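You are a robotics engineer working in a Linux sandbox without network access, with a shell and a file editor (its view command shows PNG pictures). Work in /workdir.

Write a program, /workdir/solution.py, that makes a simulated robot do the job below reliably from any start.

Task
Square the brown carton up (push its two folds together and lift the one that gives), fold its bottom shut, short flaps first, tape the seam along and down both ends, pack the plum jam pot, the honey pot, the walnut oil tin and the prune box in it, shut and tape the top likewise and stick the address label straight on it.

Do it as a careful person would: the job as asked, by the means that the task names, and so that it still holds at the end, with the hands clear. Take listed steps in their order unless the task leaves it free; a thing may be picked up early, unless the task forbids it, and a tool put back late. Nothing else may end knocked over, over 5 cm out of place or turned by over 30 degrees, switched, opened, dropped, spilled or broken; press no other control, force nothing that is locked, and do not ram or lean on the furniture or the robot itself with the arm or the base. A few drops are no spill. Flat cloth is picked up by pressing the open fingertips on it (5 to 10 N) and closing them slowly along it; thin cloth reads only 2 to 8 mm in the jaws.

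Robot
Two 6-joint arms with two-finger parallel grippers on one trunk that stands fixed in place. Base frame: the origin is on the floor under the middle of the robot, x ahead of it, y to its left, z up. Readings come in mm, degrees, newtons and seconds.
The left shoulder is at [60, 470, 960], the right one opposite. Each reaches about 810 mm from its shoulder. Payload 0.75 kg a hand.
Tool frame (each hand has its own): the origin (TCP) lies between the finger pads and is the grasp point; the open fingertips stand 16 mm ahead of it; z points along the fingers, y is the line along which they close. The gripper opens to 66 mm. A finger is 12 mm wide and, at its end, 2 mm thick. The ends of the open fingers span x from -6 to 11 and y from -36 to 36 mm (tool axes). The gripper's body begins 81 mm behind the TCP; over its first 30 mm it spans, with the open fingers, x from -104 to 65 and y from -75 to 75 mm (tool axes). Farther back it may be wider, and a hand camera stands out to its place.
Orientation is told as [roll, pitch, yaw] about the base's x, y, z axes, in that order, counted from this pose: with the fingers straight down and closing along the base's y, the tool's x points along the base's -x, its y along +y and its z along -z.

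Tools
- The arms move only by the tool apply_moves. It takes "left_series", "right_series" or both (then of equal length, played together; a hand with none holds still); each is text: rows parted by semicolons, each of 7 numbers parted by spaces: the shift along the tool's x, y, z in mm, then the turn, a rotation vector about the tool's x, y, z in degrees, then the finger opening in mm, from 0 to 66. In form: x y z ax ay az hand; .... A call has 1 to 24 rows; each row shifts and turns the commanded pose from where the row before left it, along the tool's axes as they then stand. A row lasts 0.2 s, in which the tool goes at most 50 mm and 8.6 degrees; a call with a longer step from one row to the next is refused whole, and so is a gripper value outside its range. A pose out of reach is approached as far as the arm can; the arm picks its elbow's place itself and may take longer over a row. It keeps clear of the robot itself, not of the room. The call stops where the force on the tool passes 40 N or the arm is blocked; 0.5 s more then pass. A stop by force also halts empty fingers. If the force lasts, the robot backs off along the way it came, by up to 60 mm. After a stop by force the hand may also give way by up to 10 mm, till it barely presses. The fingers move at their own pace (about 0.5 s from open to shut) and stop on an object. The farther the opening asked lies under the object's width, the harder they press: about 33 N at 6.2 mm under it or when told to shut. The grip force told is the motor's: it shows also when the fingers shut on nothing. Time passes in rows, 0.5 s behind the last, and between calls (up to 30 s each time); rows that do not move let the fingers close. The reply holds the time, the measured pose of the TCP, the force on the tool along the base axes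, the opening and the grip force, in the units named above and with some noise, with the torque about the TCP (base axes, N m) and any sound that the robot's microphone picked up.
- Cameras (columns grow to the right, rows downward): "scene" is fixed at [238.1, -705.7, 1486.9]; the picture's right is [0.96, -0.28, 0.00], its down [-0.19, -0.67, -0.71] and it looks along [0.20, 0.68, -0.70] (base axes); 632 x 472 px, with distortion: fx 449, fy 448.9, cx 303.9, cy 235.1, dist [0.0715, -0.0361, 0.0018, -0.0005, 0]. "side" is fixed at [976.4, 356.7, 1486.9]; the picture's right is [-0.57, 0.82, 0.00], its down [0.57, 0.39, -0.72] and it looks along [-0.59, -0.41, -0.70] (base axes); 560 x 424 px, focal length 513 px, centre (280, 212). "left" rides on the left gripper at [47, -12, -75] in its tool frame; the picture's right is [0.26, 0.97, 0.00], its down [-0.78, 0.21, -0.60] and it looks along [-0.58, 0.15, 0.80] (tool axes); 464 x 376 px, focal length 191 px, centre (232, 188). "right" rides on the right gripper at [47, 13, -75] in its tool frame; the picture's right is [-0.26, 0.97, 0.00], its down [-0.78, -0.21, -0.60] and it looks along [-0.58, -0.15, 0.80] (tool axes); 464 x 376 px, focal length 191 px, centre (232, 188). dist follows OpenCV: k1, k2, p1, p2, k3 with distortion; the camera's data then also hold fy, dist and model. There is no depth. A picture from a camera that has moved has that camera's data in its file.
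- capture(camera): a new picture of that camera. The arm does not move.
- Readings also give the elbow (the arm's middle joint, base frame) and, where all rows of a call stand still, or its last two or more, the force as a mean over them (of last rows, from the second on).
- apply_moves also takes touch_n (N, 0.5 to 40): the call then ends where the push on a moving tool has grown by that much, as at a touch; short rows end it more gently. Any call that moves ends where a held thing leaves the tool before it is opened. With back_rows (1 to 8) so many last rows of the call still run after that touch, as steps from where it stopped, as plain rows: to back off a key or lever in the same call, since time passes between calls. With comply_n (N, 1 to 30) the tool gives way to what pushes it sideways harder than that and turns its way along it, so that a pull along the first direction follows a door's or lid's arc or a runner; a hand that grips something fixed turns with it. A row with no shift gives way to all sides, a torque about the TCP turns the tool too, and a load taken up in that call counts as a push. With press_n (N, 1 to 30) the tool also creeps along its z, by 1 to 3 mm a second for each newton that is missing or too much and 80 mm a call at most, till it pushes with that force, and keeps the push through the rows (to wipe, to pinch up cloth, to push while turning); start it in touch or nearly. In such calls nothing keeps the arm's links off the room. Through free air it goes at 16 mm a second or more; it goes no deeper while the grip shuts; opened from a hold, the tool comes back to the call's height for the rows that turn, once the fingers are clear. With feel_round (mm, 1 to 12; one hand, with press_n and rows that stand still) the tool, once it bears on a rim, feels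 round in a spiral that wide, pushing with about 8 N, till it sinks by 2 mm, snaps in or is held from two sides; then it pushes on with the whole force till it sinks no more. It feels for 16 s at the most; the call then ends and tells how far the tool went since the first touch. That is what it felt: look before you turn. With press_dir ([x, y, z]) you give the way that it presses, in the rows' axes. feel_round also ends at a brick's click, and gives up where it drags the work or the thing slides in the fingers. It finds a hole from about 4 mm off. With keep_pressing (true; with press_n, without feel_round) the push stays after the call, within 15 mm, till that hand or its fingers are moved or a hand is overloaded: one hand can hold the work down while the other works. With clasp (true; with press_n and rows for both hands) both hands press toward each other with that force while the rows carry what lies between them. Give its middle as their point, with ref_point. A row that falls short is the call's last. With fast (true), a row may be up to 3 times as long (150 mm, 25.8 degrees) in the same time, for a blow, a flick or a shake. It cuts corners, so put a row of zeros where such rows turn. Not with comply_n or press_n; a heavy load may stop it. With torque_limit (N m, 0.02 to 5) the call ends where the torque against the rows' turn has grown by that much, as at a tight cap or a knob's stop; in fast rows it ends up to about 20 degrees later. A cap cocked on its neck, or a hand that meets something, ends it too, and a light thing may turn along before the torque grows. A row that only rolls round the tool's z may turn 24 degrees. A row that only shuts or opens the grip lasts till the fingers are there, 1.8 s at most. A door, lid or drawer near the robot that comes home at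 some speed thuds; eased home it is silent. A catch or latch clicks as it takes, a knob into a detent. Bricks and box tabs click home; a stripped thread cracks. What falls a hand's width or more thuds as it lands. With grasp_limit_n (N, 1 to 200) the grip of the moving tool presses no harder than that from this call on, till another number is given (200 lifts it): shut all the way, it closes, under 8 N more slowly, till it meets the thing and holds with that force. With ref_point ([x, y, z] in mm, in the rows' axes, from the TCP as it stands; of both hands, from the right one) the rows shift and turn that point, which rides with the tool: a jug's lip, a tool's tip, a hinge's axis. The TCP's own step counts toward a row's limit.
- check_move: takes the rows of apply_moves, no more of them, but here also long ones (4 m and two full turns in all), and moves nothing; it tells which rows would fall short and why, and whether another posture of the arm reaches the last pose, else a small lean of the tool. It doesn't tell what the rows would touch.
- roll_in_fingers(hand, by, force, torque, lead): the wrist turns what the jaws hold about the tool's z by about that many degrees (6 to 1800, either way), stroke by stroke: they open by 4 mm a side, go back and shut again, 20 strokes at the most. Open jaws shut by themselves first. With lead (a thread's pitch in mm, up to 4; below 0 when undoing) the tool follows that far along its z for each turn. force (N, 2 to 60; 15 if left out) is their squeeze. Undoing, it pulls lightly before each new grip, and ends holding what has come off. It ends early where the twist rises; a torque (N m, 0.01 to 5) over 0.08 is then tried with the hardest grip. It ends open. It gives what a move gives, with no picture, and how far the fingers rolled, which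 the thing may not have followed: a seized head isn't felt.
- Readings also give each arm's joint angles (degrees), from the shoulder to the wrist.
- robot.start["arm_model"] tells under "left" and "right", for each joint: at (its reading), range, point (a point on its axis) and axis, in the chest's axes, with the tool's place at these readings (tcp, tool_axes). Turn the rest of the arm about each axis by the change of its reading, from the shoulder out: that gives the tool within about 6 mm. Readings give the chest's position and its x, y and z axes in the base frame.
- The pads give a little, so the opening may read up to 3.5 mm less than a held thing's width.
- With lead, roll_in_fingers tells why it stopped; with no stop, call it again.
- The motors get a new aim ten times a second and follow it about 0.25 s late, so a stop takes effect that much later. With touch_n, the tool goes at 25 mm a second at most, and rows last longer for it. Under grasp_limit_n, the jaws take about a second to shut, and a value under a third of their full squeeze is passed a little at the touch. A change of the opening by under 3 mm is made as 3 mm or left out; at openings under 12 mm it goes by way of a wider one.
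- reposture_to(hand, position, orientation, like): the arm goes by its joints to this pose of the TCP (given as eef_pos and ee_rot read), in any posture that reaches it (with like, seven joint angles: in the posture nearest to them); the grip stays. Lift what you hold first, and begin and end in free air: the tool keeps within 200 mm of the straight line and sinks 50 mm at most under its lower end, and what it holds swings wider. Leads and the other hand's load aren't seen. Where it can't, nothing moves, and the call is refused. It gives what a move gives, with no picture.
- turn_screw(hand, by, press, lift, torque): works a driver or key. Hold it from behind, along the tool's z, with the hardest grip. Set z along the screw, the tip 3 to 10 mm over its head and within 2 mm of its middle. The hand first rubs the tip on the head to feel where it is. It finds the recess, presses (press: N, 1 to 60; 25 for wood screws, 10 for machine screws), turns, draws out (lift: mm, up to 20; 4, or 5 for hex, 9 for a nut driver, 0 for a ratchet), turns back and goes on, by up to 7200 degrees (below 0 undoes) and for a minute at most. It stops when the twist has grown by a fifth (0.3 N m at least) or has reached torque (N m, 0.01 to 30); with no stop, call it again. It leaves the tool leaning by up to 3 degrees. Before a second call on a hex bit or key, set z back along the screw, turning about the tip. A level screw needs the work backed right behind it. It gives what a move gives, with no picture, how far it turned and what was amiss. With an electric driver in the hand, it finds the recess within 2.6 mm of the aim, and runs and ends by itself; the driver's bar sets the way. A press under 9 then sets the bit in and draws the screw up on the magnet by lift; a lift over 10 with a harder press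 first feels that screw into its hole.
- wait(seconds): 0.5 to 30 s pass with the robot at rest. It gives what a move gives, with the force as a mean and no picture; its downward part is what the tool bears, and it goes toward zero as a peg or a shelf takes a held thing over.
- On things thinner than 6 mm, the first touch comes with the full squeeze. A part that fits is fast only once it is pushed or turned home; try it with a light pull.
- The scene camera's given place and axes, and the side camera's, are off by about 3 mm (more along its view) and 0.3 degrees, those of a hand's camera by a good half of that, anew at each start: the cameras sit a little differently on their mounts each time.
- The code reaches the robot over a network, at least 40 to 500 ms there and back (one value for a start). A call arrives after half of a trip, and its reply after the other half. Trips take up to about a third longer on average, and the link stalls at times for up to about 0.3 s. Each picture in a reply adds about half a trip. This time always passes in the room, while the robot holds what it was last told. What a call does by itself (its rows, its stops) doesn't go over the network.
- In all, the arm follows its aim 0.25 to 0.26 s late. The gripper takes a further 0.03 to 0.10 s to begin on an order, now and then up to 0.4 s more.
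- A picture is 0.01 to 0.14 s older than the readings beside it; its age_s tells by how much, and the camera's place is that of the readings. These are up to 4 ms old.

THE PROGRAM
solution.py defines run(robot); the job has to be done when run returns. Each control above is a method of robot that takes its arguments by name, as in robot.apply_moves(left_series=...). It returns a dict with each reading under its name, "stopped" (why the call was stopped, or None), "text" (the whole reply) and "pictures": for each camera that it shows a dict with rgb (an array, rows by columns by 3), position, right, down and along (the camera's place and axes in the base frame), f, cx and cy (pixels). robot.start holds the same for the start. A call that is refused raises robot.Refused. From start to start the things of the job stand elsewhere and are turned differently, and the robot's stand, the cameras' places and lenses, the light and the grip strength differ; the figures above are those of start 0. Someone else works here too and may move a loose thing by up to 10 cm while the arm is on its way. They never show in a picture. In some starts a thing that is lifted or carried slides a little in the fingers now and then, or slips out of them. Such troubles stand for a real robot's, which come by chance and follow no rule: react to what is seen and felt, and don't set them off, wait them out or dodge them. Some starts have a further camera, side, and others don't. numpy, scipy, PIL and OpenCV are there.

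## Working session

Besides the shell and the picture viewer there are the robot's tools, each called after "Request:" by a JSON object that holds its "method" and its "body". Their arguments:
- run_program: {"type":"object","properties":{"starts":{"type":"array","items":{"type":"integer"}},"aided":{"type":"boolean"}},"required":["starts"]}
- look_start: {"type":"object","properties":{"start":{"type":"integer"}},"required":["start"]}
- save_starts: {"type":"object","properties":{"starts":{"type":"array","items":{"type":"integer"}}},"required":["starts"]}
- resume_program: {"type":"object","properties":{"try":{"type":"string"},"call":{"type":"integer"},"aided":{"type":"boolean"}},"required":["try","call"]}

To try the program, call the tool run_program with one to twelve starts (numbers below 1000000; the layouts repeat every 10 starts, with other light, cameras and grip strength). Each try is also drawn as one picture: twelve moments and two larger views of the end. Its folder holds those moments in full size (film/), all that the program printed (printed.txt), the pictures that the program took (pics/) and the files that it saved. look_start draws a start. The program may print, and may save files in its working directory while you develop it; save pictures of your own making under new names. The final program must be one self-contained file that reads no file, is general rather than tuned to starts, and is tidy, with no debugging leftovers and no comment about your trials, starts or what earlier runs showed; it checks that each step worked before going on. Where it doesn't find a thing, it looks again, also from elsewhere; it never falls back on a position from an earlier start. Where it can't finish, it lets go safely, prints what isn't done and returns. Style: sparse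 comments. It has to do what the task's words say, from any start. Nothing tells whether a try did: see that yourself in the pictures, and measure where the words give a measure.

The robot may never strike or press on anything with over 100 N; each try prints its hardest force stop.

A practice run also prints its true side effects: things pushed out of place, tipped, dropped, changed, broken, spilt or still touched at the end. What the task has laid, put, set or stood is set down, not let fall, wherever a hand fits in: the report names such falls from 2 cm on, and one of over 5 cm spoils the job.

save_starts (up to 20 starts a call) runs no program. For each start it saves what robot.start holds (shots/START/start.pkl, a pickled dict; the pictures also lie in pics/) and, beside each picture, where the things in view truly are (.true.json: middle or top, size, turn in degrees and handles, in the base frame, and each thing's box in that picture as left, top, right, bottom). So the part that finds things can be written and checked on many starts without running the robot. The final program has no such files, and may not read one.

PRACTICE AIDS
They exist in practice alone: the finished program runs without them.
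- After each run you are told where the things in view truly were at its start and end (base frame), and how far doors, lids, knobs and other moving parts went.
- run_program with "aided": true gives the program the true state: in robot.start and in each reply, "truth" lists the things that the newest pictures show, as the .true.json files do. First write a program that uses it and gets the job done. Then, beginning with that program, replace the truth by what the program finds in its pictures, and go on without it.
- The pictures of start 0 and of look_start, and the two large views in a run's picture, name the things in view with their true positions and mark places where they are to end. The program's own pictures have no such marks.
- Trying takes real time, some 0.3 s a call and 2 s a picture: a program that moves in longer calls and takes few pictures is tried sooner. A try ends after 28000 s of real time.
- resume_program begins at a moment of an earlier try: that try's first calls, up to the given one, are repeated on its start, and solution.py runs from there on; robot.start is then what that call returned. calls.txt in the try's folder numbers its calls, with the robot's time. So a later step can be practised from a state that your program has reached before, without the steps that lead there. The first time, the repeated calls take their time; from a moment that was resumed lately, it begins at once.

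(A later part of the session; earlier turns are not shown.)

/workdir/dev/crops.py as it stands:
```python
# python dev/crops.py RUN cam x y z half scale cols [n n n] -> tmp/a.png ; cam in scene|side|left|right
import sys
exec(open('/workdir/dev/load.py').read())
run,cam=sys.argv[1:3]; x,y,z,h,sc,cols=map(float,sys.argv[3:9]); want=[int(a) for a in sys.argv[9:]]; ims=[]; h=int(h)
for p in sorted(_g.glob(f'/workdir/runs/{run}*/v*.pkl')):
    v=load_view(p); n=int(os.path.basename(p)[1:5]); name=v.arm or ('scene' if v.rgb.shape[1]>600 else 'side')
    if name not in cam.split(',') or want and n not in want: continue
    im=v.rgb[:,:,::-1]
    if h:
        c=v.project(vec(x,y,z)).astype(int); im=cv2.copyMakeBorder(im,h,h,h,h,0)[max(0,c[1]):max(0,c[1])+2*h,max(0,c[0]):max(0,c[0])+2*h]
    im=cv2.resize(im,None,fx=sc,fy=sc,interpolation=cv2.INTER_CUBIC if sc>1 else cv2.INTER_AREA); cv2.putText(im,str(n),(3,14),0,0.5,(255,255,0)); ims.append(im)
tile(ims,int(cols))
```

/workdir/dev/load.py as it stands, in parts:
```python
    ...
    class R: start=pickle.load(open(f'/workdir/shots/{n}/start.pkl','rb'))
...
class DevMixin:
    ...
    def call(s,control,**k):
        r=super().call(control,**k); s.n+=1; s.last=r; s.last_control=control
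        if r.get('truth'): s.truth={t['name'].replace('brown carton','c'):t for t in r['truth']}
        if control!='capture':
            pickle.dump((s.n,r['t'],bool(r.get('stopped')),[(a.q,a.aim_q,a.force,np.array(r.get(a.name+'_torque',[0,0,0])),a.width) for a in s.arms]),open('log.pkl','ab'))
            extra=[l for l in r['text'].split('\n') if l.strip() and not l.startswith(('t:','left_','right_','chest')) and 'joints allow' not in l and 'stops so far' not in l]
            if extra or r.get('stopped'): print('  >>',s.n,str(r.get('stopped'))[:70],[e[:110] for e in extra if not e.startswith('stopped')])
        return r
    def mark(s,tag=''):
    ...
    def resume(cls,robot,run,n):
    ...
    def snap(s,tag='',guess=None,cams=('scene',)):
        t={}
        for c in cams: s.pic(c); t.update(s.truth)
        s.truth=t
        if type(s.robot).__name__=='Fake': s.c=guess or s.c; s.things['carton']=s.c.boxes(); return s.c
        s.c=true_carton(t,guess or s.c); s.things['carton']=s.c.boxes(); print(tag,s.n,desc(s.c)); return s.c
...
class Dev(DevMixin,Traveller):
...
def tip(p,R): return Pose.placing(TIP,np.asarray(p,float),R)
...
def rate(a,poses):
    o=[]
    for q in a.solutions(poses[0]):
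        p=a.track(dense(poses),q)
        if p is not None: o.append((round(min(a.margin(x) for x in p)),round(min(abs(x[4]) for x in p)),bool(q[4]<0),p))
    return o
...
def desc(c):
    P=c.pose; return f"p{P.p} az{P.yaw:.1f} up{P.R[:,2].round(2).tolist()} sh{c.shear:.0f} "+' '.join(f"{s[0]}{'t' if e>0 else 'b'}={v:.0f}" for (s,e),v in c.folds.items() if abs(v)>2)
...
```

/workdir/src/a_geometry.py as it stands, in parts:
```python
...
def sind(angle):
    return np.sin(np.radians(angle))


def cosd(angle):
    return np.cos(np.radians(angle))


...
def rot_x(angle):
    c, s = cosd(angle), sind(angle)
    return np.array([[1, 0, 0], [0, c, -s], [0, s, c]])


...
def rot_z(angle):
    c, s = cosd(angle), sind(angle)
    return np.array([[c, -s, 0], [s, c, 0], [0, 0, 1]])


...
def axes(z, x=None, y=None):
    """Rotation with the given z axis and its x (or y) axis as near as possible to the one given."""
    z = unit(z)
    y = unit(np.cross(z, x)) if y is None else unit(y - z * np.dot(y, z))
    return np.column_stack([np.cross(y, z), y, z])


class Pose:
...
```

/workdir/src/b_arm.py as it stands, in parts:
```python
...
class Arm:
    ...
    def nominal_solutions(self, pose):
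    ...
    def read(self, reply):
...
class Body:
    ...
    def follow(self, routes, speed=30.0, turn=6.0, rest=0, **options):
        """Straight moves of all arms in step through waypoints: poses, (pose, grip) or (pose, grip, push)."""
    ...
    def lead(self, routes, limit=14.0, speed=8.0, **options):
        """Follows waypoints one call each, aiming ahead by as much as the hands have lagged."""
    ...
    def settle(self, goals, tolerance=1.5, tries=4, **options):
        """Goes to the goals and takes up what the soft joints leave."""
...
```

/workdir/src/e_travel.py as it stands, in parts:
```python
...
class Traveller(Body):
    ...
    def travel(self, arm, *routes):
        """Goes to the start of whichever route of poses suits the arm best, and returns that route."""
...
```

Request:
{"method": "resume_program", "body": {"try": "047_start3", "call": 357, "aided": true}}

```text
start 3: the program ran to its end; ended at 517 s after 30 calls; force stops 0; side effects: pk gun is still touched; picture: runs/050_start3/film.png
truly, at the start (base frame, mm): brown carton middle [473.0, 35.0, 742.0], turned -90.0 degrees; plum jam pot middle [407.0, 255.0, 771.0], turned -152.0 degrees; brown carton inside top [428.0, 35.0, 818.0], turned -90.0 degrees; honey pot middle [384.0, 364.0, 771.0], turned 133.0 degrees; walnut oil tin middle [505.0, 248.0, 770.0], turned 145.0 degrees; prune box middle [498.0, 345.0, 760.0], turned 54.0 degrees; address label middle [410.0, -340.0, 815.0], turned -90.0 degrees; brown carton back bottom flap middle [384.0, -115.0, 751.0], turned to 0.0 degrees (shut 90.0, open 0.0); brown carton left bottom flap middle [388.0, 70.0, 748.0], turned to 0.0 degrees (shut 90.0, open 0.0); brown carton right bottom flap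 middle [388.0, -150.0, 744.0], turned to -0.0 degrees (shut 90.0, open 0.0); brown carton front bottom flap middle [384.0, 35.0, 742.0], turned to 0.0 degrees (shut 90.0, open 0.0); brown carton left wall middle [473.0, 70.0, 748.0], turned to 2.0 degrees (shut 90.0, open 0.0); brown carton back wall middle [473.0, -115.0, 751.0], turned to 178.0 degrees (shut 90.0, open 0.0); brown carton right wall middle [473.0, -150.0, 744.0], turned to 2.0 degrees (shut 90.0, open 0.0); brown carton left top flap middle [558.0, 70.0, 748.0], turned to 0.0 degrees (shut 90.0, open 0.0); red tape gun middle [677.0, 211.0, 769.0], turned -90.0 degrees
truly, at the end (base frame, mm): brown carton middle [331.0, 60.0, 866.0], turned -125.0 degrees; plum jam pot middle [407.0, 256.0, 771.0], turned -153.0 degrees; brown carton inside top [393.0, 15.0, 911.0], turned -125.0 degrees; honey pot middle [384.0, 364.0, 771.0], turned 133.0 degrees; walnut oil tin middle [502.0, 276.0, 770.0], turned 138.0 degrees; prune box middle [499.0, 349.0, 760.0], turned 58.0 degrees; address label middle [410.0, -340.0, 815.0], turned -90.0 degrees; red tape gun middle [524.0, 176.0, 997.0], turned -139.0 degrees; brown carton back wall middle [452.0, -35.0, 866.0], turned to 92.6 degrees (shut 90.0, open 0.0); brown carton back bottom flap middle [421.0, -12.0, 917.0], turned to 90.2 degrees (shut 90.0, open 0.0); brown carton left bottom flap middle [433.0, 74.0, 911.0], turned to 93.0 degrees (shut 90.0, open 0.0); brown carton left wall middle [456.0, 104.0, 866.0], turned to 87.4 degrees (shut 90.0, open 0.0); brown carton back top flap middle [452.0, -34.0, 778.0], turned to 0.9 degrees (shut 90.0, open 0.0); brown carton front bottom flap middle [362.0, 38.0, 917.0], turned to 90.3 degrees (shut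 90.0, open 0.0); brown carton left top flap middle [456.0, 104.0, 782.0], turned to 0.4 degrees (shut 90.0, open 0.0); brown carton right bottom flap middle [350.0, -48.0, 913.0], turned to 90.7 degrees (shut 90.0, open 0.0)
truly, parts that move: brown carton back bottom flap turns from 90 (shut) to 0 (open) degrees: 0 at the start, 0 to 90.3 on the way, 90.2 at the end; brown carton left bottom flap turns from 90 (shut) to 0 (open) degrees: 0 at the start, 0 to 93 on the way, 93 at the end; brown carton right bottom flap turns from 90 (shut) to 0 (open) degrees: -0 at the start, -0 to 90.8 on the way, 90.7 at the end; brown carton front bottom flap turns from 90 (shut) to 0 (open) degrees: 0 at the start, 0 to 90.4 on the way, 90.3 at the end; brown carton left wall turns from 90 (shut) to 0 (open) degrees: 2 at the start, 2 to 87.4 on the way, 87.4 at the end; brown carton back wall turns from 90 (shut) to 0 (open) degrees: 178 at the start, 92.6 to 178 on the way, 92.6 at the end; brown carton right wall turns from 90 (shut) to 0 (open) degrees: 2 at the start, 2 to 87.4 on the way, 87.4 at the end; brown carton left top flap turns from 90 (shut) to 0 (open) degrees: 0 at the start, 0 to 0.4 on the way, 0.4 at the end
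look 363 p[402.6  26.5 866.4] az54.2 up[0.0, 0.0, -1.0] sh87 fb=90 bb=90 lb=93 rb=91
   H [ -3.6 -45.6  -4.6] roller [129.3   2.5 -68.3]
(160, -56, 30) 366 p[402.6  26.5 866.4] az54.2 up[0.0, 0.0, -1.0] sh87 fb=90 bb=90 lb=93 rb=91
   H [ -3.3 -45.7  -5.1] roller [163.1   3.4 -61.7]
(160, -62, 50) 369 p[402.6  26.5 866.4] az54.2 up[0.0, 0.0, -1.0] sh87 fb=90 bb=90 lb=93 rb=91
   H [ -3.5 -45.5  -4.8] roller [168.4   6.  -70.6]
(160, -66, 65) 372 p[402.6  26.5 866.4] az54.2 up[0.0, 0.0, -1.0] sh87 fb=90 bb=90 lb=93 rb=91
   H [ -3.9 -45.4  -4.8] roller [173.1   7.5 -70.5]
(160, -66, 80) 375 p[391.4  12.7 866.4] az54.6 up[0.0, 0.0, -1.0] sh87 fb=90 bb=90 lb=93 rb=91
   H [ -1.5 -45.5  -3.3] roller [171.6   3.8 -63.9]
(175, -66, 80) 378 p[391.4  12.7 866.4] az54.6 up[0.0, 0.0, -1.0] sh87 fb=90 bb=90 lb=93 rb=91
   H [ -3.3 -45.6  -2.7] roller [181.5   2.9 -66.8]
  >> 379 None ['heard: snap']
(190, -66, 80) 381 p[391.4  12.7 866.4] az54.6 up[0.0, 0.0, -1.0] sh87 fb=90 bb=90 lb=93 rb=91
   H [ -3.3 -45.5  -2.5] roller [198.7   3.7 -65.8]
(205, -66, 80) 384 p[391.4  12.7 866.4] az54.6 up[0.0, 0.0, -1.0] sh87 fb=90 bb=90 lb=93 rb=91
   H [ -0.4 -45.5  -3.6] roller [213.5   3.7 -66.3]
(220, -66, 80) 387 p[391.4  12.7 866.4] az54.6 up[0.0, 0.0, -1.0] sh87 fb=90 bb=90 lb=93 rb=91
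   H [ -1.4 -45.6  -2.9] roller [229.2   3.2 -66.9]
```

```bash
cd /workdir; python dev/crops.py 050 right 0 0 0 0 1.0 3 363 365 371 374 377 380
```

```text
(no output)
```

View /workdir/tmp/a.png

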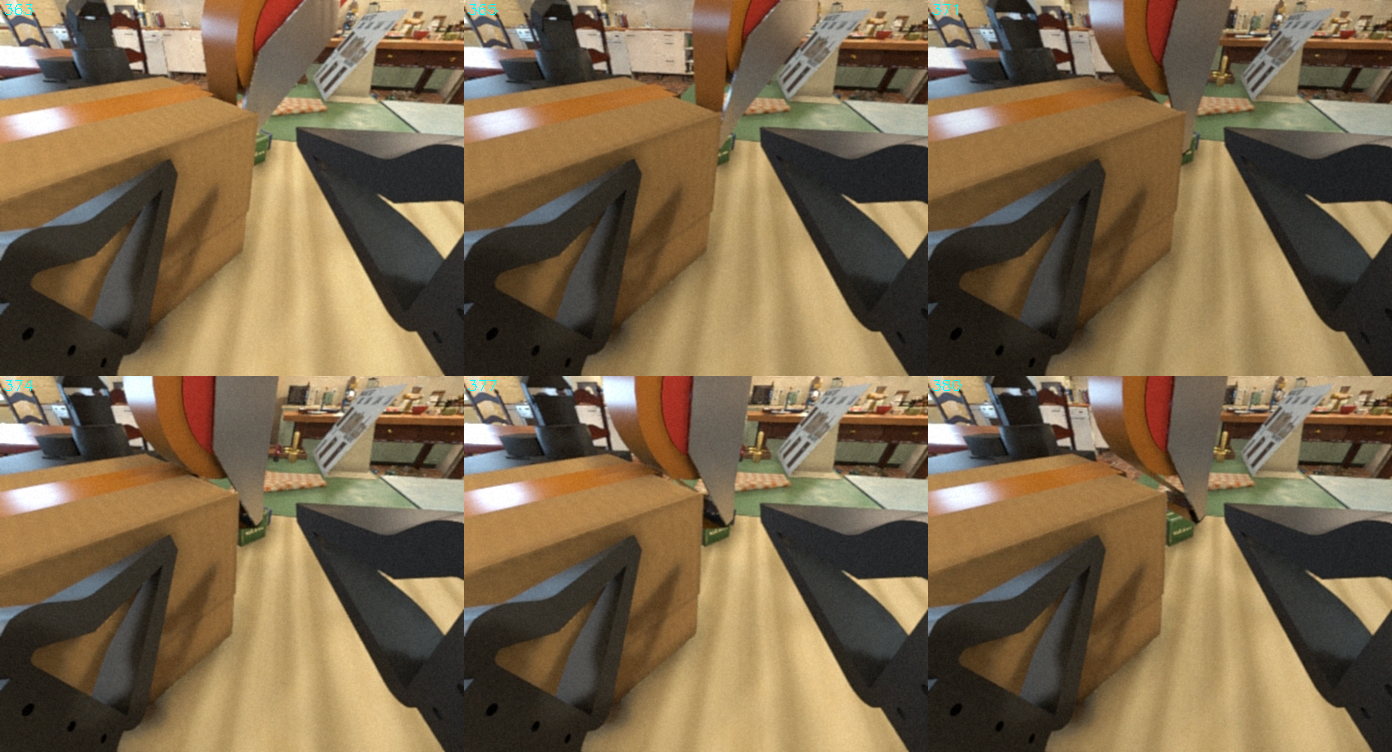

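```bash
cd /workdir
cat > tmp/t.py <<'E'
exec(open('/workdir/dev/load.py').read())
b=Dev.resume(None,'048_start3',398); L,R=b.arms; c=b.c; print(desc(c))
def route(a,c0,mid,azm,goal,d,cam,t0=45,t1=-33,zc=25):
    sg=1 if a is L else -1
    def tool(C,t): return C@tip(vec(sg*111.75,0,zc),axes(vec(-sg*cosd(t),0,sind(t)),x=cam*Z))
    key=[(c0.pose.p,c0.pose.yaw,0,t0),(c0.pose.p+30*Z,c0.pose.yaw,0,t0)]
    for s in np.linspace(0,1,13): key.append((mid,azm,180*s,t0*max(0,1-2*s)+t1*max(0,2*s-1)))
    key+=[(goal[0]+40*Z,goal[1],180,t1),(goal[0],goal[1],180,t1)]
    return [tool(Pose(p,rot_z(az)@rot_x(180+d*r)),t) for p,az,r,t in key]
for azm in (55,70,85):
  for d in (1,-1):
    o=[]
    for a in (L,R):
      for cam in (1,-1):
        o.append((a.name[0],cam,[x[:3] for x in rate(a,route(a,c,vec(410,0,930),azm,(vec(410,0,792),52),d,cam))]))
    print(azm,d,o)
E
python tmp/t.py
```

```text
p[403.8  20.9 866.5] az52.0 up[-0.0, -0.0, -1.0] sh87 fb=90 bb=90 lb=93 rb=91
55 1 [('l', 1, []), ('l', -1, []), ('r', 1, []), ('r', -1, [])]
55 -1 [('l', 1, []), ('l', -1, []), ('r', 1, []), ('r', -1, [])]
70 1 [('l', 1, [(1, 72, False)]), ('l', -1, [(2, 66, True)]), ('r', 1, []), ('r', -1, [(26, 3, False)])]
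70 -1 [('l', 1, [(1, 57, True)]), ('l', -1, [(2, 63, False)]), ('r', 1, []), ('r', -1, [])]
85 1 [('l', 1, [(1, 55, False)]), ('l', -1, [(2, 50, True)]), ('r', 1, []), ('r', -1, [(26, 4, False)])]
85 -1 [('l', 1, [(1, 41, True)]), ('l', -1, [(2, 46, False)]), ('r', 1, []), ('r', -1, [])]
```

```bash
cd /workdir; cat > tmp/t.py <<'E'
exec(open('/workdir/dev/load.py').read())
b=Dev.resume(None,'048_start3',398); L,R=b.arms; c=b.c
def route(a,c0,mid,azm,goal,d,cam,t0=35,t1=-35,zc=15):
    sg=1 if a is L else -1
    def tool(C,t): return C@tip(vec(sg*111.75,0,zc),axes(vec(-sg*cosd(t),0,sind(t)),x=cam*Z))
    key=[(c0.pose.p,c0.pose.yaw,0,t0),(c0.pose.p+20*Z,c0.pose.yaw,0,t0)]
    for s in np.linspace(0,1,13): key.append((mid,azm,180*s,t0*max(0,1-2*s)+t1*max(0,2*s-1)))
    key+=[(goal[0]+40*Z,goal[1],180,t1),(goal[0],goal[1],180,t1)]
    return [tool(Pose(p,rot_z(az)@rot_x(180+d*r)),t) for p,az,r,t in key]
for a in (L,R):
  for d in (1,-1):
    for cam in (1,-1):
        r=route(a,c,vec(410,0,930),90,(vec(410,0,792),80),d,cam)
        print(a.name,d,cam,[x[:3] for x in rate(a,r)])
        if d==1:
          for k in (0,2,5,8,11,14,16): print('   ',k,[q.round().astype(int).tolist() for q in a.nominal_solutions(r[k])])
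E
python tmp/t.py
```

```text
left 1 1 [(11, 48, False)]
    0 [[23, 56, 53, 52, 90, -114], [23, 56, 53, -128, -90, 66]]
    2 [[28, 20, 108, 73, 49, -112], [28, 20, 108, -107, -49, 68]]
    5 [[22, 32, 104, 88, 75, -89], [22, 32, 104, -92, -75, 91]]
    8 [[23, 32, 117, 110, 78, -60], [23, 32, 117, -70, -78, 120]]
    11 [[27, 19, 125, 116, 57, -13], [27, 19, 125, -64, -57, 167]]
    14 [[27, 17, 107, 69, 51, 73], [27, 17, 107, -111, -51, -107]]
    16 [[25, 40, 98, 74, 56, 52], [25, 40, 98, -106, -56, -128]]
left 1 -1 [(11, 43, True)]
    0 [[23, 57, 52, 52, 91, 66], [23, 57, 52, -128, -91, -114]]
    2 [[27, 20, 108, 73, 50, 67], [27, 20, 108, -107, -50, -113]]
    5 [[22, 32, 105, 88, 75, 90], [22, 32, 105, -92, -75, -90]]
    8 [[23, 31, 118, 110, 78, 119], [23, 31, 118, -70, -78, -61]]
    11 [[28, 18, 125, 117, 57, 167], [28, 18, 125, -63, -57, -13]]
    14 [[28, 16, 106, 69, 51, -106], [28, 16, 106, -111, -51, 74]]
    16 [[25, 40, 97, 74, 56, -127], [25, 40, 97, -106, -56, 53]]
left -1 1 [(11, 43, True)]
left -1 -1 [(11, 49, False)]
right 1 1 []
    0 [[58, 18, 129, -167, 22, 172], [58, 18, 129, 13, -22, -8]]
    2 [[28, 20, 108, 73, 49, -112], [28, 20, 108, -107, -49, 68]]
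    5 [[22, 32, 104, 88, 75, -89], [22, 32, 104, -92, -75, 91]]
    8 [[23, 32, 117, 110, 78, -60], [23, 32, 117, -70, -78, 120]]
    11 [[27, 19, 125, 116, 57, -13], [27, 19, 125, -64, -57, 167]]
    14 [[27, 17, 107, 69, 51, 73], [27, 17, 107, -111, -51, -107]]
    16 [[32, 30, 120, 107, 40, 35], [32, 30, 120, -73, -40, -145]]
right 1 -1 []
    0 [[58, 18, 130, -168, 23, -8], [58, 18, 130, 12, -23, 172]]
    2 [[27, 20, 108, 73, 50, 67], [27, 20, 108, -107, -50, -113]]
    5 [[22, 32, 105, 88, 75, 90], [22, 32, 105, -92, -75, -90]]
    8 [[23, 31, 118, 110, 78, 119], [23, 31, 118, -70, -78, -61]]
    11 [[28, 18, 125, 117, 57, 167], [28, 18, 125, -63, -57, -13]]
    14 [[28, 16, 106, 69, 51, -106], [28, 16, 106, -111, -51, 74]]
    16 [[32, 30, 120, 106, 39, -143], [32, 30, 120, -74, -39, 37]]
right -1 1 [(25, 18, True)]
right -1 -1 []
```

```bash
cd /workdir; cat > tmp/t.py <<'E'
exec(open('/workdir/dev/load.py').read())
b=Dev.resume(None,'048_start3',398); L,R=b.arms; c=b.c
def route(a,c0,mid,azm,goal,d,cam,t0=35,t1=-35,zc=15,ps=25):
    sg=1 if a is L else -1
    def tool(C,t,ps): return tip(C@vec(sg*(111.75+34*sind(ps)),0,zc),rot_z(ps)@C.R@axes(vec(-sg*cosd(t),0,sind(t)),x=cam*Z))
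    key=[(c0.pose.p,c0.pose.yaw,0,t0,ps),(c0.pose.p,c0.pose.yaw+ps,0,t0,0),(c0.pose.p+25*Z,c0.pose.yaw+ps,0,t0,0)]
    for s in np.linspace(0,1,13): key.append((mid,azm,180*s,t0*max(0,1-2*s)+t1*max(0,2*s-1),0))
    key+=[(goal[0]+40*Z,goal[1],180,t1,0),(goal[0],goal[1],180,t1,0)]
    return [tool(Pose(p,rot_z(az)@rot_x(180+d*r)),t,ps) for p,az,r,t,ps in key]
for x in (410,440):
 for a in (L,R):
  for d in (1,-1):
    for cam in (1,-1):
        r=route(a,c,vec(x,0,930),90,(vec(410,0,792),85),d,cam)
        print(x,a.name,d,cam,[x[:3] for x in rate(a,r)])
E
python tmp/t.py
```

```text
410 left 1 1 [(27, 48, False)]
410 left 1 -1 [(26, 43, True)]
410 left -1 1 [(27, 43, True)]
410 left -1 -1 [(26, 49, False)]
410 right 1 1 [(32, 30, False)]
410 right 1 -1 [(25, 32, True)]
410 right -1 1 [(25, 31, True)]
410 right -1 -1 [(35, 31, False)]
440 left 1 1 [(27, 50, False)]
440 left 1 -1 [(26, 44, True)]
440 left -1 1 [(27, 45, True)]
440 left -1 -1 [(26, 50, False)]
440 right 1 1 [(32, 30, False)]
440 right 1 -1 [(25, 32, True)]
440 right -1 1 [(25, 31, True)]
440 right -1 -1 [(32, 31, False)]
```

```bash
cd /workdir; cat > solution.py <<'E'
exec(open('/workdir/dev/load.py').read())
def run(robot):
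    b=Dev.resume(robot,'048_start3',398); L=b.left; R=b.right; c=b.c; real=type(robot).__name__!='Fake'
    def W(p,az,r,t,ps=0,out=0,f=6):
        C=Pose(p,rot_z(az)@rot_x(180-r)); o={}
        for a,sg in ((L,1),(R,-1)):
            o[a]=tip(C@vec(sg*(111.75+4+34*sind(ps)+out),0,25),rot_z(ps)@C.R@axes(vec(-sg*cosd(t),0,sind(t)),x=-Z)),66,-sg*f*C.R[:,0]
        return o
    def J(ws): return {a:[w[a] for w in ws] for a in (L,R)}
    def rep(t,guess=None):
        cc=b.snap(t,guess)
        for a in (L,R): print('   ',a.name,cc.pose.inv@(a.pose@vec(2.5,34,16)),cc.pose.inv@(a.pose@vec(2.5,-34,16)),'e',a.pose.p-a.aim.p)
    p,az=c.pose.p,c.pose.yaw; mid=vec(420,-20,928); goal=vec(410,-30,792.3); L.push_at=TIP
    for a in (R,L): a.grip=66; b.travel(a,[W(p,az,0,42,25,o)[a][0] for o in (30,0)]+[W(p,az+25,0,42)[a][0]])
    b.settle({a:w[0] for a,w in W(p,az,0,42,25,12).items()}); rep('near')
    b.lead(J([W(p,az,0,42,25,0,2)])); rep('touch')
    b.lead(J([W(p,az+12,0,42,13,0,3),W(p,az+25,0,42,0,0,4),W(p,az+25,0,42,0,0,6)])); rep('clasped'); b.mark('clasped')
    turn=lambda s:W(mid,90,180*s,42*max(0,1-2*s)-37*max(0,2*s-1))
    b.follow(J([W(p+25*Z,az+25,0,42),turn(0)]),speed=12,rest=1); rep('up')
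    for k in range(3): b.follow(J([turn((4*k+i)/12) for i in (1,2,3,4)]),speed=12,rest=1); rep('turn',b.c.but(b.c.pose@Pose(R=rot_x(-60))))
    b.follow(J([W(goal+40*Z,88,180,-37)]),speed=12); b.lead(J([W(goal+z*Z,88,180,-37) for z in (20,8,-2)])); rep('down'); b.mark('down')
    b.follow(J([W(goal,88,180,-37,0,0,0),W(goal+10*Z,88,180,-37,0,35,0)]),speed=10,rest=1); rep('free'); b.mark('upright')
E
python dev/dry.py
```

```text
dry ok
```

Request:
{"method": "resume_program", "body": {"try": "048_start3", "call": 398, "aided": true}}

```text
start 3: the program ran to its end; ended at 579 s after 35 calls; force stops 5, the hardest at 40 N; side effects: pk carton back is still touched; picture: runs/051_start3/film.png
truly, at the start (base frame, mm): brown carton middle [473.0, 35.0, 742.0], turned -90.0 degrees; plum jam pot middle [407.0, 255.0, 771.0], turned -152.0 degrees; brown carton inside top [428.0, 35.0, 818.0], turned -90.0 degrees; honey pot middle [384.0, 364.0, 771.0], turned 133.0 degrees; walnut oil tin middle [505.0, 248.0, 770.0], turned 145.0 degrees; prune box middle [498.0, 345.0, 760.0], turned 54.0 degrees; address label middle [410.0, -340.0, 815.0], turned -90.0 degrees; brown carton back bottom flap middle [384.0, -115.0, 751.0], turned to 0.0 degrees (shut 90.0, open 0.0); brown carton left bottom flap middle [388.0, 70.0, 748.0], turned to 0.0 degrees (shut 90.0, open 0.0); brown carton right bottom flap middle [388.0, -150.0, 744.0], turned to -0.0 degrees (shut 90.0, open 0.0); brown carton front bottom flap middle [384.0, 35.0, 742.0], turned to 0.0 degrees (shut 90.0, open 0.0); brown carton left wall middle [473.0, 70.0, 748.0], turned to 2.0 degrees (shut 90.0, open 0.0); brown carton back wall middle [473.0, -115.0, 751.0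], turned to 178.0 degrees (shut 90.0, open 0.0); brown carton right wall middle [473.0, -150.0, 744.0], turned to 2.0 degrees (shut 90.0, open 0.0); brown carton left top flap middle [558.0, 70.0, 748.0], turned to 0.0 degrees (shut 90.0, open 0.0); red tape gun middle [677.0, 211.0, 769.0], turned -90.0 degrees
truly, at the end (base frame, mm): brown carton middle [481.0, -8.0, 742.0], turned -65.0 degrees; plum jam pot middle [407.0, 256.0, 771.0], turned -153.0 degrees; brown carton inside top [441.0, -27.0, 818.0], turned -65.0 degrees; honey pot middle [384.0, 364.0, 771.0], turned 133.0 degrees; walnut oil tin middle [502.0, 276.0, 770.0], turned 138.0 degrees; prune box middle [499.0, 349.0, 760.0], turned 58.0 degrees; address label middle [410.0, -340.0, 815.0], turned -90.0 degrees; brown carton right bottom flap middle [471.0, -97.0, 820.0], turned to 90.0 degrees (shut 90.0, open 0.0); brown carton back wall middle [484.0, -14.0, 895.0], turned to 92.6 degrees (shut 90.0, open 0.0); brown carton back bottom flap middle [438.0, -35.0, 857.0], turned to 90.1 degrees (shut 90.0, open 0.0); brown carton right wall middle [529.0, -113.0, 819.0], turned to 87.4 degrees (shut 90.0, open 0.0); brown carton front bottom flap middle [435.0, -29.0, 780.0], turned to 90.3 degrees (shut 90.0, open 0.0); brown carton left top flap middle [513.0, 126.0, 819.0], turned to 0.3 degrees (shut 90.0, open 0.0); brown carton back top flap middle [565.0, 23.0, 894.0], turned to 1.5 degrees (shut 90.0, open 0.0); label feeder middle [436.0, -340.0, 777.0], turned -90.0 degrees; brown carton right top flap middle [607.0, -77.0, 818.0], turned to -0.2 degrees (shut 90.0, open 0.0)
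truly, parts that move: brown carton back bottom flap turns from 90 (shut) to 0 (open) degrees: 0 at the start, 0 to 90.3 on the way, 90.1 at the end; brown carton left bottom flap turns from 90 (shut) to 0 (open) degrees: 0 at the start, 0 to 92.9 on the way, 92.7 at the end; brown carton right bottom flap turns from 90 (shut) to 0 (open) degrees: -0 at the start, -0 to 90.8 on the way, 90 at the end; brown carton front bottom flap turns from 90 (shut) to 0 (open) degrees: 0 at the start, 0 to 90.4 on the way, 90.3 at the end; brown carton left wall turns from 90 (shut) to 0 (open) degrees: 2 at the start, 2 to 87.4 on the way, 87.4 at the end; brown carton back wall turns from 90 (shut) to 0 (open) degrees: 178 at the start, 92.6 to 178 on the way, 92.6 at the end; brown carton right wall turns from 90 (shut) to 0 (open) degrees: 2 at the start, 2 to 87.4 on the way, 87.4 at the end; brown carton left top flap turns from 90 (shut) to 0 (open) degrees: 0 at the start, 0 to 0.3 on the way, 0.3 at the end
3.5  20.2 866.5] az52.0 up[0.0, 0.0, -1.0] sh87 fb=90 bb=90 lb=93 rb=91
    left [128.  -30.5  23.5] [156.   31.5  23.8] e [ -4.3 -10.5  -5.5]
    right [-125.4   28.8   23.6] [-154.4  -32.7   23.7] e [-3.2  4.2  5.2]
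touch 409 p[403.7  19.4 866.4] az64.9 up[-0.0, -0.0, -1.0] sh87 fb=90 bb=90 lb=93 rb=91
    left [118.8  -7.2  24.9] [131.5  59.6  25.4] e [ -7.3 -12.1  -6.2]
    right [-118.     5.5   24. ] [-132.2  -61.    24. ] e [-1.3  3.1  5.8]
clasped 413 p[405.8  21.9 866.4] az79.5 up[-0.0, -0.0, -1.0] sh87 fb=90 bb=90 lb=93 rb=91
    left [119.6 -28.3  25.3] [116.4  39.7  25.7] e [-1.1 -5.8 -7.4]
    right [-118.5   26.1   25.5] [-115.6  -41.9   25.3] e [-3.9  3.9  5.8]
MARK clasped 414
up 416 p[417.  -20.2 866.4] az92.6 up[-0.0, -0.0, -1.0] sh87 fb=90 bb=90 lb=93 rb=90
    left [119.3 -21.6 -30.7] [116.2  46.3 -30.5] e [ 4.1  2.3 -6.1]
    right [-118.8   30.6  -39.8] [-115.7  -37.4  -39.3] e [-1.2 -1.8  2.9]
turn 418 p[433.1 -24.1 866.4] az93.2 up[-0.0, -0.0, -1.0] sh87 fb=90 bb=90 lb=93 rb=90
    left [115.7  -2.6 -12.8] [113.7  31.6 -71.6] e [-0.4 -4.5 -7.1]
    right [-116.6   19.5  -82.7] [-113.9  -13.8  -23.4] e [ 0.7 -3.2  3.9]
turn 420 p[472.  -23.8 893.1] az94.8 up[0.38, 0.01, -0.93] sh87 fb=90 bb=90 lb=93 rb=90
    left [115.1  -2.6 -13.7] [116.6 -10.1 -81.3] e [-2.8 -5.2 -8.7]
    right [-111.9  -22.4  -92.7] [-113.1  -13.3  -25.4] e [ 0.9 -2.3  3.1]
turn 422 p[482.4 -10.9 818.5] az114.7 up[0.91, 0.42, -0.0] sh87 fb=90 bb=90 lb=93 rb=90
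    left [ 95.1 129.8  -4.1] [126.1 130.5 -64.6] e [-14.3 -20.5  -4.4]
    right [ -57.   141.4 -147.1] [-83.8 141.7 -84.6] e [-13.   12.1   6.8]
  >> 424 stopped in row 3 (left hand): the force on the tool passed its limit a []
  >> 426 stopped in row 3 (left hand): the force on the tool passed its limit a []
  >> 427 stopped in row 4 (left hand): the force on the tool passed its limit a []
down 428 p[482.5 -10.9 818.6] az114.7 up[0.91, 0.42, -0.0] sh87 fb=90 bb=90 lb=93 rb=90
    left [70.8 82.2 -7.7] [105.3  71.1 -65.3] e [0. 0. 0.]
    right [ -62.8   15.9 -159.6] [-91.2  16.8 -97.8] e [0. 0. 0.]
MARK down 429
  >> 430 stopped in row 9 (left hand): the force on the tool passed its limit a []
  >> 431 stopped in row 9 (left hand): the force on the tool passed its limit a []
free 432 p[482.5 -11.  818.5] az114.8 up[0.91, 0.42, -0.0] sh87 fb=90 bb=90 lb=93 rb=90
    left [70.3 82.2 -5.1] [104.9  69.6 -62.4] e [0. 0. 0.]
    right [ -71.6    6.6 -154.7] [-101.6    8.   -93.7] e [0. 0. 0.]
MARK upright 433
```

```bash
cd /workdir; python - <<'E'
s=open('solution.py').read()
a=s.index("    for a in (R,L): a.grip=66"); e=s.index("    turn=lambda")
s=s[:a]+"    b.follow(J([W(p,az+25,0,42)]),rest=2); rep('firm')\n"+s[e:]
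s=s.replace("'048_start3',398","'051_start3',414").replace("f=6):","f=13):").replace("p,az=c.pose.p,c.pose.yaw;","p,az=c.pose.p,c.pose.yaw-25;")
s=s.replace("rep('up')\n","rep('up')\n    if b.c.pose.p[2]<900 and real: return\n")
open('solution.py','w').write(s)
E
python dev/dry.py
```

```text
dry ok
```

Request:
{"method": "resume_program", "body": {"try": "051_start3", "call": 414, "aided": true}}

```text
start 3: the program ran to its end; ended at 556 s after 4 calls; force stops 0; side effects: pk carton right is still touched; pk carton left is still touched; picture: runs/052_start3/film.png
truly, at the start (base frame, mm): brown carton middle [473.0, 35.0, 742.0], turned -90.0 degrees; plum jam pot middle [407.0, 255.0, 771.0], turned -152.0 degrees; brown carton inside top [428.0, 35.0, 818.0], turned -90.0 degrees; honey pot middle [384.0, 364.0, 771.0], turned 133.0 degrees; walnut oil tin middle [505.0, 248.0, 770.0], turned 145.0 degrees; prune box middle [498.0, 345.0, 760.0], turned 54.0 degrees; address label middle [410.0, -340.0, 815.0], turned -90.0 degrees; brown carton back bottom flap middle [384.0, -115.0, 751.0], turned to 0.0 degrees (shut 90.0, open 0.0); brown carton left bottom flap middle [388.0, 70.0, 748.0], turned to 0.0 degrees (shut 90.0, open 0.0); brown carton right bottom flap middle [388.0, -150.0, 744.0], turned to -0.0 degrees (shut 90.0, open 0.0); brown carton front bottom flap middle [384.0, 35.0, 742.0], turned to 0.0 degrees (shut 90.0, open 0.0); brown carton left wall middle [473.0, 70.0, 748.0], turned to 2.0 degrees (shut 90.0, open 0.0); brown carton back wall middle [473.0, -115.0, 751.0], turned to 178.0 degrees (shut 90.0, open 0.0); brown carton right wall middle [473.0, -150.0, 744.0], turned to 2.0 degrees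 (shut 90.0, open 0.0); brown carton left top flap middle [558.0, 70.0, 748.0], turned to 0.0 degrees (shut 90.0, open 0.0); red tape gun middle [677.0, 211.0, 769.0], turned -90.0 degrees
truly, at the end (base frame, mm): brown carton middle [349.0, -20.0, 869.0], turned -87.0 degrees; plum jam pot middle [407.0, 256.0, 771.0], turned -153.0 degrees; brown carton inside top [425.0, -15.0, 913.0], turned -87.0 degrees; honey pot middle [384.0, 364.0, 771.0], turned 133.0 degrees; walnut oil tin middle [502.0, 276.0, 770.0], turned 138.0 degrees; prune box middle [499.0, 349.0, 760.0], turned 58.0 degrees; address label middle [410.0, -340.0, 815.0], turned -90.0 degrees; brown carton left wall middle [421.0, 92.0, 866.0], turned to 87.4 degrees (shut 90.0, open 0.0); brown carton right wall middle [431.0, -131.0, 871.0], turned to 87.4 degrees (shut 90.0, open 0.0); brown carton left bottom flap middle [421.0, 55.0, 912.0], turned to 92.9 degrees (shut 90.0, open 0.0); brown carton right bottom flap middle [430.0, -92.0, 917.0], turned to 90.5 degrees (shut 90.0, open 0.0); brown carton left top flap middle [421.0, 90.0, 781.0], turned to 0.4 degrees (shut 90.0, open 0.0); brown carton right top flap middle [430.0, -133.0, 786.0], turned to -0.3 degrees (shut 90.0, open 0.0); brown carton front bottom flap middle [387.0, -17.0, 919.0], turned to 90.3 degrees (shut 90.0, open 0.0); brown carton back bottom flap middle [464.0, -20.0, 919.0], turned to 90.2 degrees (shut 90.0, open 0.0); brown carton back wall middle [502.0, -20.0, 869.0], turned to 92.6 degrees (shut 90.0, open 0.0)
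truly, parts that move: brown carton back bottom flap turns from 90 (shut) to 0 (open) degrees: 0 at the start, 0 to 90.3 on the way, 90.2 at the end; brown carton left bottom flap turns from 90 (shut) to 0 (open) degrees: 0 at the start, 0 to 93.1 on the way, 92.9 at the end; brown carton right bottom flap turns from 90 (shut) to 0 (open) degrees: -0 at the start, -0 to 90.7 on the way, 90.5 at the end; brown carton front bottom flap turns from 90 (shut) to 0 (open) degrees: 0 at the start, 0 to 90.4 on the way, 90.3 at the end; brown carton left wall turns from 90 (shut) to 0 (open) degrees: 2 at the start, 2 to 87.4 on the way, 87.4 at the end; brown carton back wall turns from 90 (shut) to 0 (open) degrees: 178 at the start, 92.6 to 178 on the way, 92.6 at the end; brown carton right wall turns from 90 (shut) to 0 (open) degrees: 2 at the start, 2 to 87.4 on the way, 87.4 at the end; brown carton left top flap turns from 90 (shut) to 0 (open) degrees: 0 at the start, 0 to 0.4 on the way, 0.4 at the end
firm 416 p[410.4  23.7 868.3] az82.2 up[-0.0, -0.02, -1.0] sh87 fb=90 bb=90 lb=93 rb=90
    left [120.1 -27.4  31.8] [117.3  40.6  31.9] e [ 6.   4.1 -7.1]
    right [-117.6   21.6   23.5] [-114.6  -46.3   24.1] e [-2.4  1.7  4.9]
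up 418 p[425.6 -19.6 868.7] az92.5 up[0.0, -0.02, -1.0] sh87 fb=90 bb=90 lb=93 rb=90
    left [119.8 -27.4 -28.7] [117.   40.5 -29. ] e [ 7.   3.9 -8.1]
    right [-117.9   22.6  -37.3] [-115.   -45.3  -36.8] e [-0.8 -0.   5. ]
```

```bash
cd /workdir; cat > solution.py <<'E'
exec(open('/workdir/dev/load.py').read())
def run(robot):
    b=Dev.resume(robot,'051_start3',414); L=b.left; R=b.right; c=b.c; real=type(robot).__name__!='Fake'
    def W(p,az,t,zc,f=10):
        C=Pose(p,rot_z(az)@rot_x(180)); o={}
        for a,sg in ((L,1),(R,-1)):
            o[a]=tip(C@vec(sg*(111.75+6*sind(t)),0,zc)+(6 if a is L else -5)*Z,C.R@axes(vec(-sg*cosd(t),0,sind(t)),x=-Z)),66,-sg*f*C.R[:,0]
        return o
    def J(ws): return {a:[w[a] for w in ws] for a in (L,R)}
    def rep(t,guess=None):
        cc=b.snap(t,guess)
        for a in (L,R): print('   ',a.name,cc.pose.inv@(a.pose@vec(2.5,34,16)),cc.pose.inv@(a.pose@vec(2.5,-34,16)),'f',a.force)
    p=vec(420,-20,866.5)
    for t in (42,32,24,16,10):
        b.follow(J([W(p,90,t,-20)]),speed=12,rest=1); rep(t); b.follow(J([W(p,90,t,-42)]),speed=8,rest=1); rep('lift')
E
python dev/dry.py
```

```text
dry ok
```

Request:
{"method": "resume_program", "body": {"try": "051_start3", "call": 414, "aided": true}}

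```text
start 3: the program ran to its end; ended at 569 s after 21 calls; force stops 1, the hardest at 40 N; side effects: pk carton right is still touched; pk carton back is still touched; pk carton back bottom is still touched; pk carton right bottom is still touched; pk carton front bottom is still touched; pk carton does not stay where it was left; picture: runs/053_start3/film.png
truly, at the start (base frame, mm): brown carton middle [473.0, 35.0, 742.0], turned -90.0 degrees; plum jam pot middle [407.0, 255.0, 771.0], turned -152.0 degrees; brown carton inside top [428.0, 35.0, 818.0], turned -90.0 degrees; honey pot middle [384.0, 364.0, 771.0], turned 133.0 degrees; walnut oil tin middle [505.0, 248.0, 770.0], turned 145.0 degrees; prune box middle [498.0, 345.0, 760.0], turned 54.0 degrees; address label middle [410.0, -340.0, 815.0], turned -90.0 degrees; brown carton back bottom flap middle [384.0, -115.0, 751.0], turned to 0.0 degrees (shut 90.0, open 0.0); brown carton left bottom flap middle [388.0, 70.0, 748.0], turned to 0.0 degrees (shut 90.0, open 0.0); brown carton right bottom flap middle [388.0, -150.0, 744.0], turned to -0.0 degrees (shut 90.0, open 0.0); brown carton front bottom flap middle [384.0, 35.0, 742.0], turned to 0.0 degrees (shut 90.0, open 0.0); brown carton left wall middle [473.0, 70.0, 748.0], turned to 2.0 degrees (shut 90.0, open 0.0); brown carton back wall middle [473.0, -115.0, 751.0], turned to 178.0 degrees (shut 90.0, open 0.0); brown carton right wall middle [473.0, -150.0, 744.0], turned to 2.0 degrees (shut 90.0, open 0.0); brown carton left top flap middle [558.0, 70.0, 748.0], turned to 0.0 degrees (shut 90.0, open 0.0); red tape gun middle [677.0, 211.0, 769.0], turned -90.0 degrees
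truly, at the end (base frame, mm): brown carton middle [301.0, -18.0, 866.0], turned -88.0 degrees; plum jam pot middle [407.0, 256.0, 771.0], turned -153.0 degrees; brown carton inside top [378.0, -16.0, 911.0], turned -88.0 degrees; honey pot middle [384.0, 364.0, 771.0], turned 133.0 degrees; walnut oil tin middle [502.0, 276.0, 770.0], turned 138.0 degrees; prune box middle [499.0, 349.0, 760.0], turned 58.0 degrees; address label middle [410.0, -340.0, 815.0], turned -90.0 degrees; brown carton left bottom flap middle [374.0, 55.0, 911.0], turned to 92.9 degrees (shut 90.0, open 0.0); brown carton right bottom flap middle [382.0, -92.0, 913.0], turned to 90.1 degrees (shut 90.0, open 0.0); brown carton right wall middle [382.0, -131.0, 866.0], turned to 87.4 degrees (shut 90.0, open 0.0); brown carton left wall middle [375.0, 93.0, 866.0], turned to 87.4 degrees (shut 90.0, open 0.0); brown carton back bottom flap middle [417.0, -21.0, 917.0], turned to 90.2 degrees (shut 90.0, open 0.0); brown carton front bottom flap middle [339.0, -17.0, 917.0], turned to 90.3 degrees (shut 90.0, open 0.0); brown carton back wall middle [455.0, -20.0, 866.0], turned to 92.6 degrees (shut 90.0, open 0.0); brown carton right top flap middle [381.0, -131.0, 781.0], turned to -0.2 degrees (shut 90.0, open 0.0); brown carton left top flap middle [375.0, 93.0, 781.0], turned to 0.4 degrees (shut 90.0, open 0.0)
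truly, parts that move: brown carton back bottom flap turns from 90 (shut) to 0 (open) degrees: 0 at the start, 0 to 90.3 on the way, 90.2 at the end; brown carton left bottom flap turns from 90 (shut) to 0 (open) degrees: 0 at the start, 0 to 93 on the way, 92.9 at the end; brown carton right bottom flap turns from 90 (shut) to 0 (open) degrees: -0 at the start, -0 to 90.5 on the way, 90.1 at the end; brown carton front bottom flap turns from 90 (shut) to 0 (open) degrees: 0 at the start, 0 to 90.4 on the way, 90.3 at the end; brown carton left wall turns from 90 (shut) to 0 (open) degrees: 2 at the start, 2 to 87.4 on the way, 87.4 at the end; brown carton back wall turns from 90 (shut) to 0 (open) degrees: 178 at the start, 92.6 to 178 on the way, 92.6 at the end; brown carton right wall turns from 90 (shut) to 0 (open) degrees: 2 at the start, 2 to 87.4 on the way, 87.4 at the end; brown carton left top flap turns from 90 (shut) to 0 (open) degrees: 0 at the start, 0 to 0.4 on the way, 0.4 at the end
42 416 p[385.6 -19.7 866.4] az93.4 up[-0.0, -0.0, -1.0] sh87 fb=90 bb=90 lb=93 rb=90
    left [117.5  10.  -18.1] [111.6  77.7 -19.7] f [12.9  9.5 -5.1]
    right [-120.5   60.   -22.7] [-117.2   -7.9  -20.9] f [-10.  -18.2   2. ]
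lift 418 p[385.  -21.4 866.7] az93.1 up[-0.0, 0.0, -1.0] sh87 fb=90 bb=90 lb=93 rb=90
    left [117.1   9.7 -40.7] [111.9  77.4 -42.1] f [ 1.9 14.3 -9.4]
    right [-119.4   62.5  -42.3] [-116.9   -5.5  -40.4] f [  1.8 -14.9  -7.6]
32 420 p[395.1 -21.3 866. ] az93.1 up[-0.0, -0.0, -1.0] sh87 fb=90 bb=90 lb=93 rb=90
    left [116.3   9.6 -40.5] [114.1  77.6 -41.5] f [ 0.6 21.8 19.2]
    right [-122.1   62.7  -40. ] [-115.5   -5.   -39.3] f [  0.7 -18.8  20.7]
lift 422 p[384.9 -23.5 867.8] az93.5 up[0.01, 0.0, -1.0] sh87 fb=90 bb=90 lb=93 rb=90
    left [116.5   9.5 -40.3] [111.2  77.3 -41. ] f [ 3.5 12.8 -9.8]
    right [-119.1   62.2  -40.7] [-115.6   -5.7  -39.7] f [  2.7 -13.6  -8.1]
24 424 p[384.5 -23.9 866.4] az93.0 up[-0.0, -0.0, -1.0] sh87 fb=90 bb=90 lb=93 rb=90
    left [115.7   9.1 -20.4] [111.3  77.  -21. ] f [ 1.8 14.   3.7]
    right [-119.4   65.3  -19.3] [-115.4   -2.5  -17.9] f [  2.7 -14.8   3.9]
lift 426 p[382.9 -24.  867.4] az93.1 up[0.0, 0.01, -1.0] sh87 fb=90 bb=90 lb=93 rb=90
    left [116.    9.4 -39.3] [111.2  77.2 -40. ] f [ 2.3 14.1 -8. ]
    right [-114.8   67.   -51.1] [-110.6   -0.9  -49.8] f [  0.5 -14.1   0.7]
16 428 p[389.4 -23.7 866.2] az92.4 up[0.0, -0.0, -1.0] sh87 fb=90 bb=90 lb=93 rb=90
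    left [110.4  11.2 -50.5] [109.4  79.2 -47.6] f [ 1.1 16.5 23.1]
    right [-116.1   72.3  -48.4] [-109.8    4.6  -50.1] f [  0.7 -16.7  26. ]
lift 430 p[383.  -24.  866.4] az92.6 up[-0.0, -0.0, -1.0] sh87 fb=90 bb=90 lb=93 rb=90
    left [110.1   8.8 -50.6] [106.8  76.7 -49.6] f [ 9.3  8.1 -3.1]
    right [-115.2   70.   -49.5] [-110.     2.2  -50.8] f [10.7 -8.4 -2.1]
  >> 431 stopped in row 3 (right hand): the force on the tool passed its limit  []
10 433 p[385.1 -23.7 866.3] az92.7 up[-0.0, -0.0, -1.0] sh87 fb=90 bb=90 lb=93 rb=90
    left [111.   10.8 -50.6] [108.6  78.7 -49.5] f [ 6.3 10.  13.6]
    right [-117.1   81.5  -48.6] [-111.1   13.7  -50.3] f [ -6.5 -18.4  27.2]
lift 435 p[378.1 -18.9 866.3] az91.7 up[0.0, -0.0, -1.0] sh87 fb=90 bb=90 lb=93 rb=90
    left [103.5   2.4 -55. ] [ 99.7  70.2 -56.7] f [ 9.8  2.3 -6.9]
    right [-112.5   74.9  -51.3] [-110.5    6.9  -50.7] f [ 7.8 -6.5  0.3]
```

```bash
cd /workdir
cat > solution.py <<'E'
exec(open('/workdir/dev/load.py').read())
def run(robot):
    b=Dev.resume(robot,'048_start3',398); L=b.left; R=b.right; c=b.c; real=type(robot).__name__!='Fake'
    def W(p,az,r,t,ps=0,out=0,f=10,w=50):
        C=Pose(p,rot_z(az)@rot_x(180+r)); o={}
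        for a,sg in ((L,1),(R,-1)):
            o[a]=tip(C@vec(sg*(111.75+2+w/2*sind(ps)+out),0,-15),rot_z(ps)@C.R@axes(vec(-sg*cosd(t),0,sind(t)),x=Z)),w,-sg*f*C.R[:,0]
        return o
    def J(ws): return {a:[w[a] for w in ws] for a in (L,R)}
    def rep(t,guess=None):
        cc=b.snap(t,guess)
        for a in (L,R): print('   ',a.name,cc.pose.inv@(a.pose@vec(2.5,a.width/2,16)),cc.pose.inv@(a.pose@vec(2.5,-a.width/2,16)),'e',a.pose.p-a.aim.p)
    p,az=c.pose.p,c.pose.yaw; L.push_at=TIP
    for a in (R,L): a.grip=50; b.travel(a,[W(p,az,0,12,30,o)[a][0] for o in (30,0)]+[W(p,az+30,0,0)[a][0]])
    b.settle({a:w[0] for a,w in W(p,az,0,12,30,12).items()})
    b.lead(J([W(p,az,0,12,30,0,1),W(p,az+15,0,6,15,0,3),W(p,az+30,0,0,0,0,4),W(p,az+30,0,0,0,0,10)])); rep('clasped'); b.mark('clasped')
    b.follow({a:(w[0]+a.lag,*w[1:]) for a,w in W(p+25*Z,az+30,0,0).items()},speed=12,rest=1); rep('up'); b.call('wait',seconds=3); rep('later')
E
python dev/dry.py
```

```text
dry ok
```

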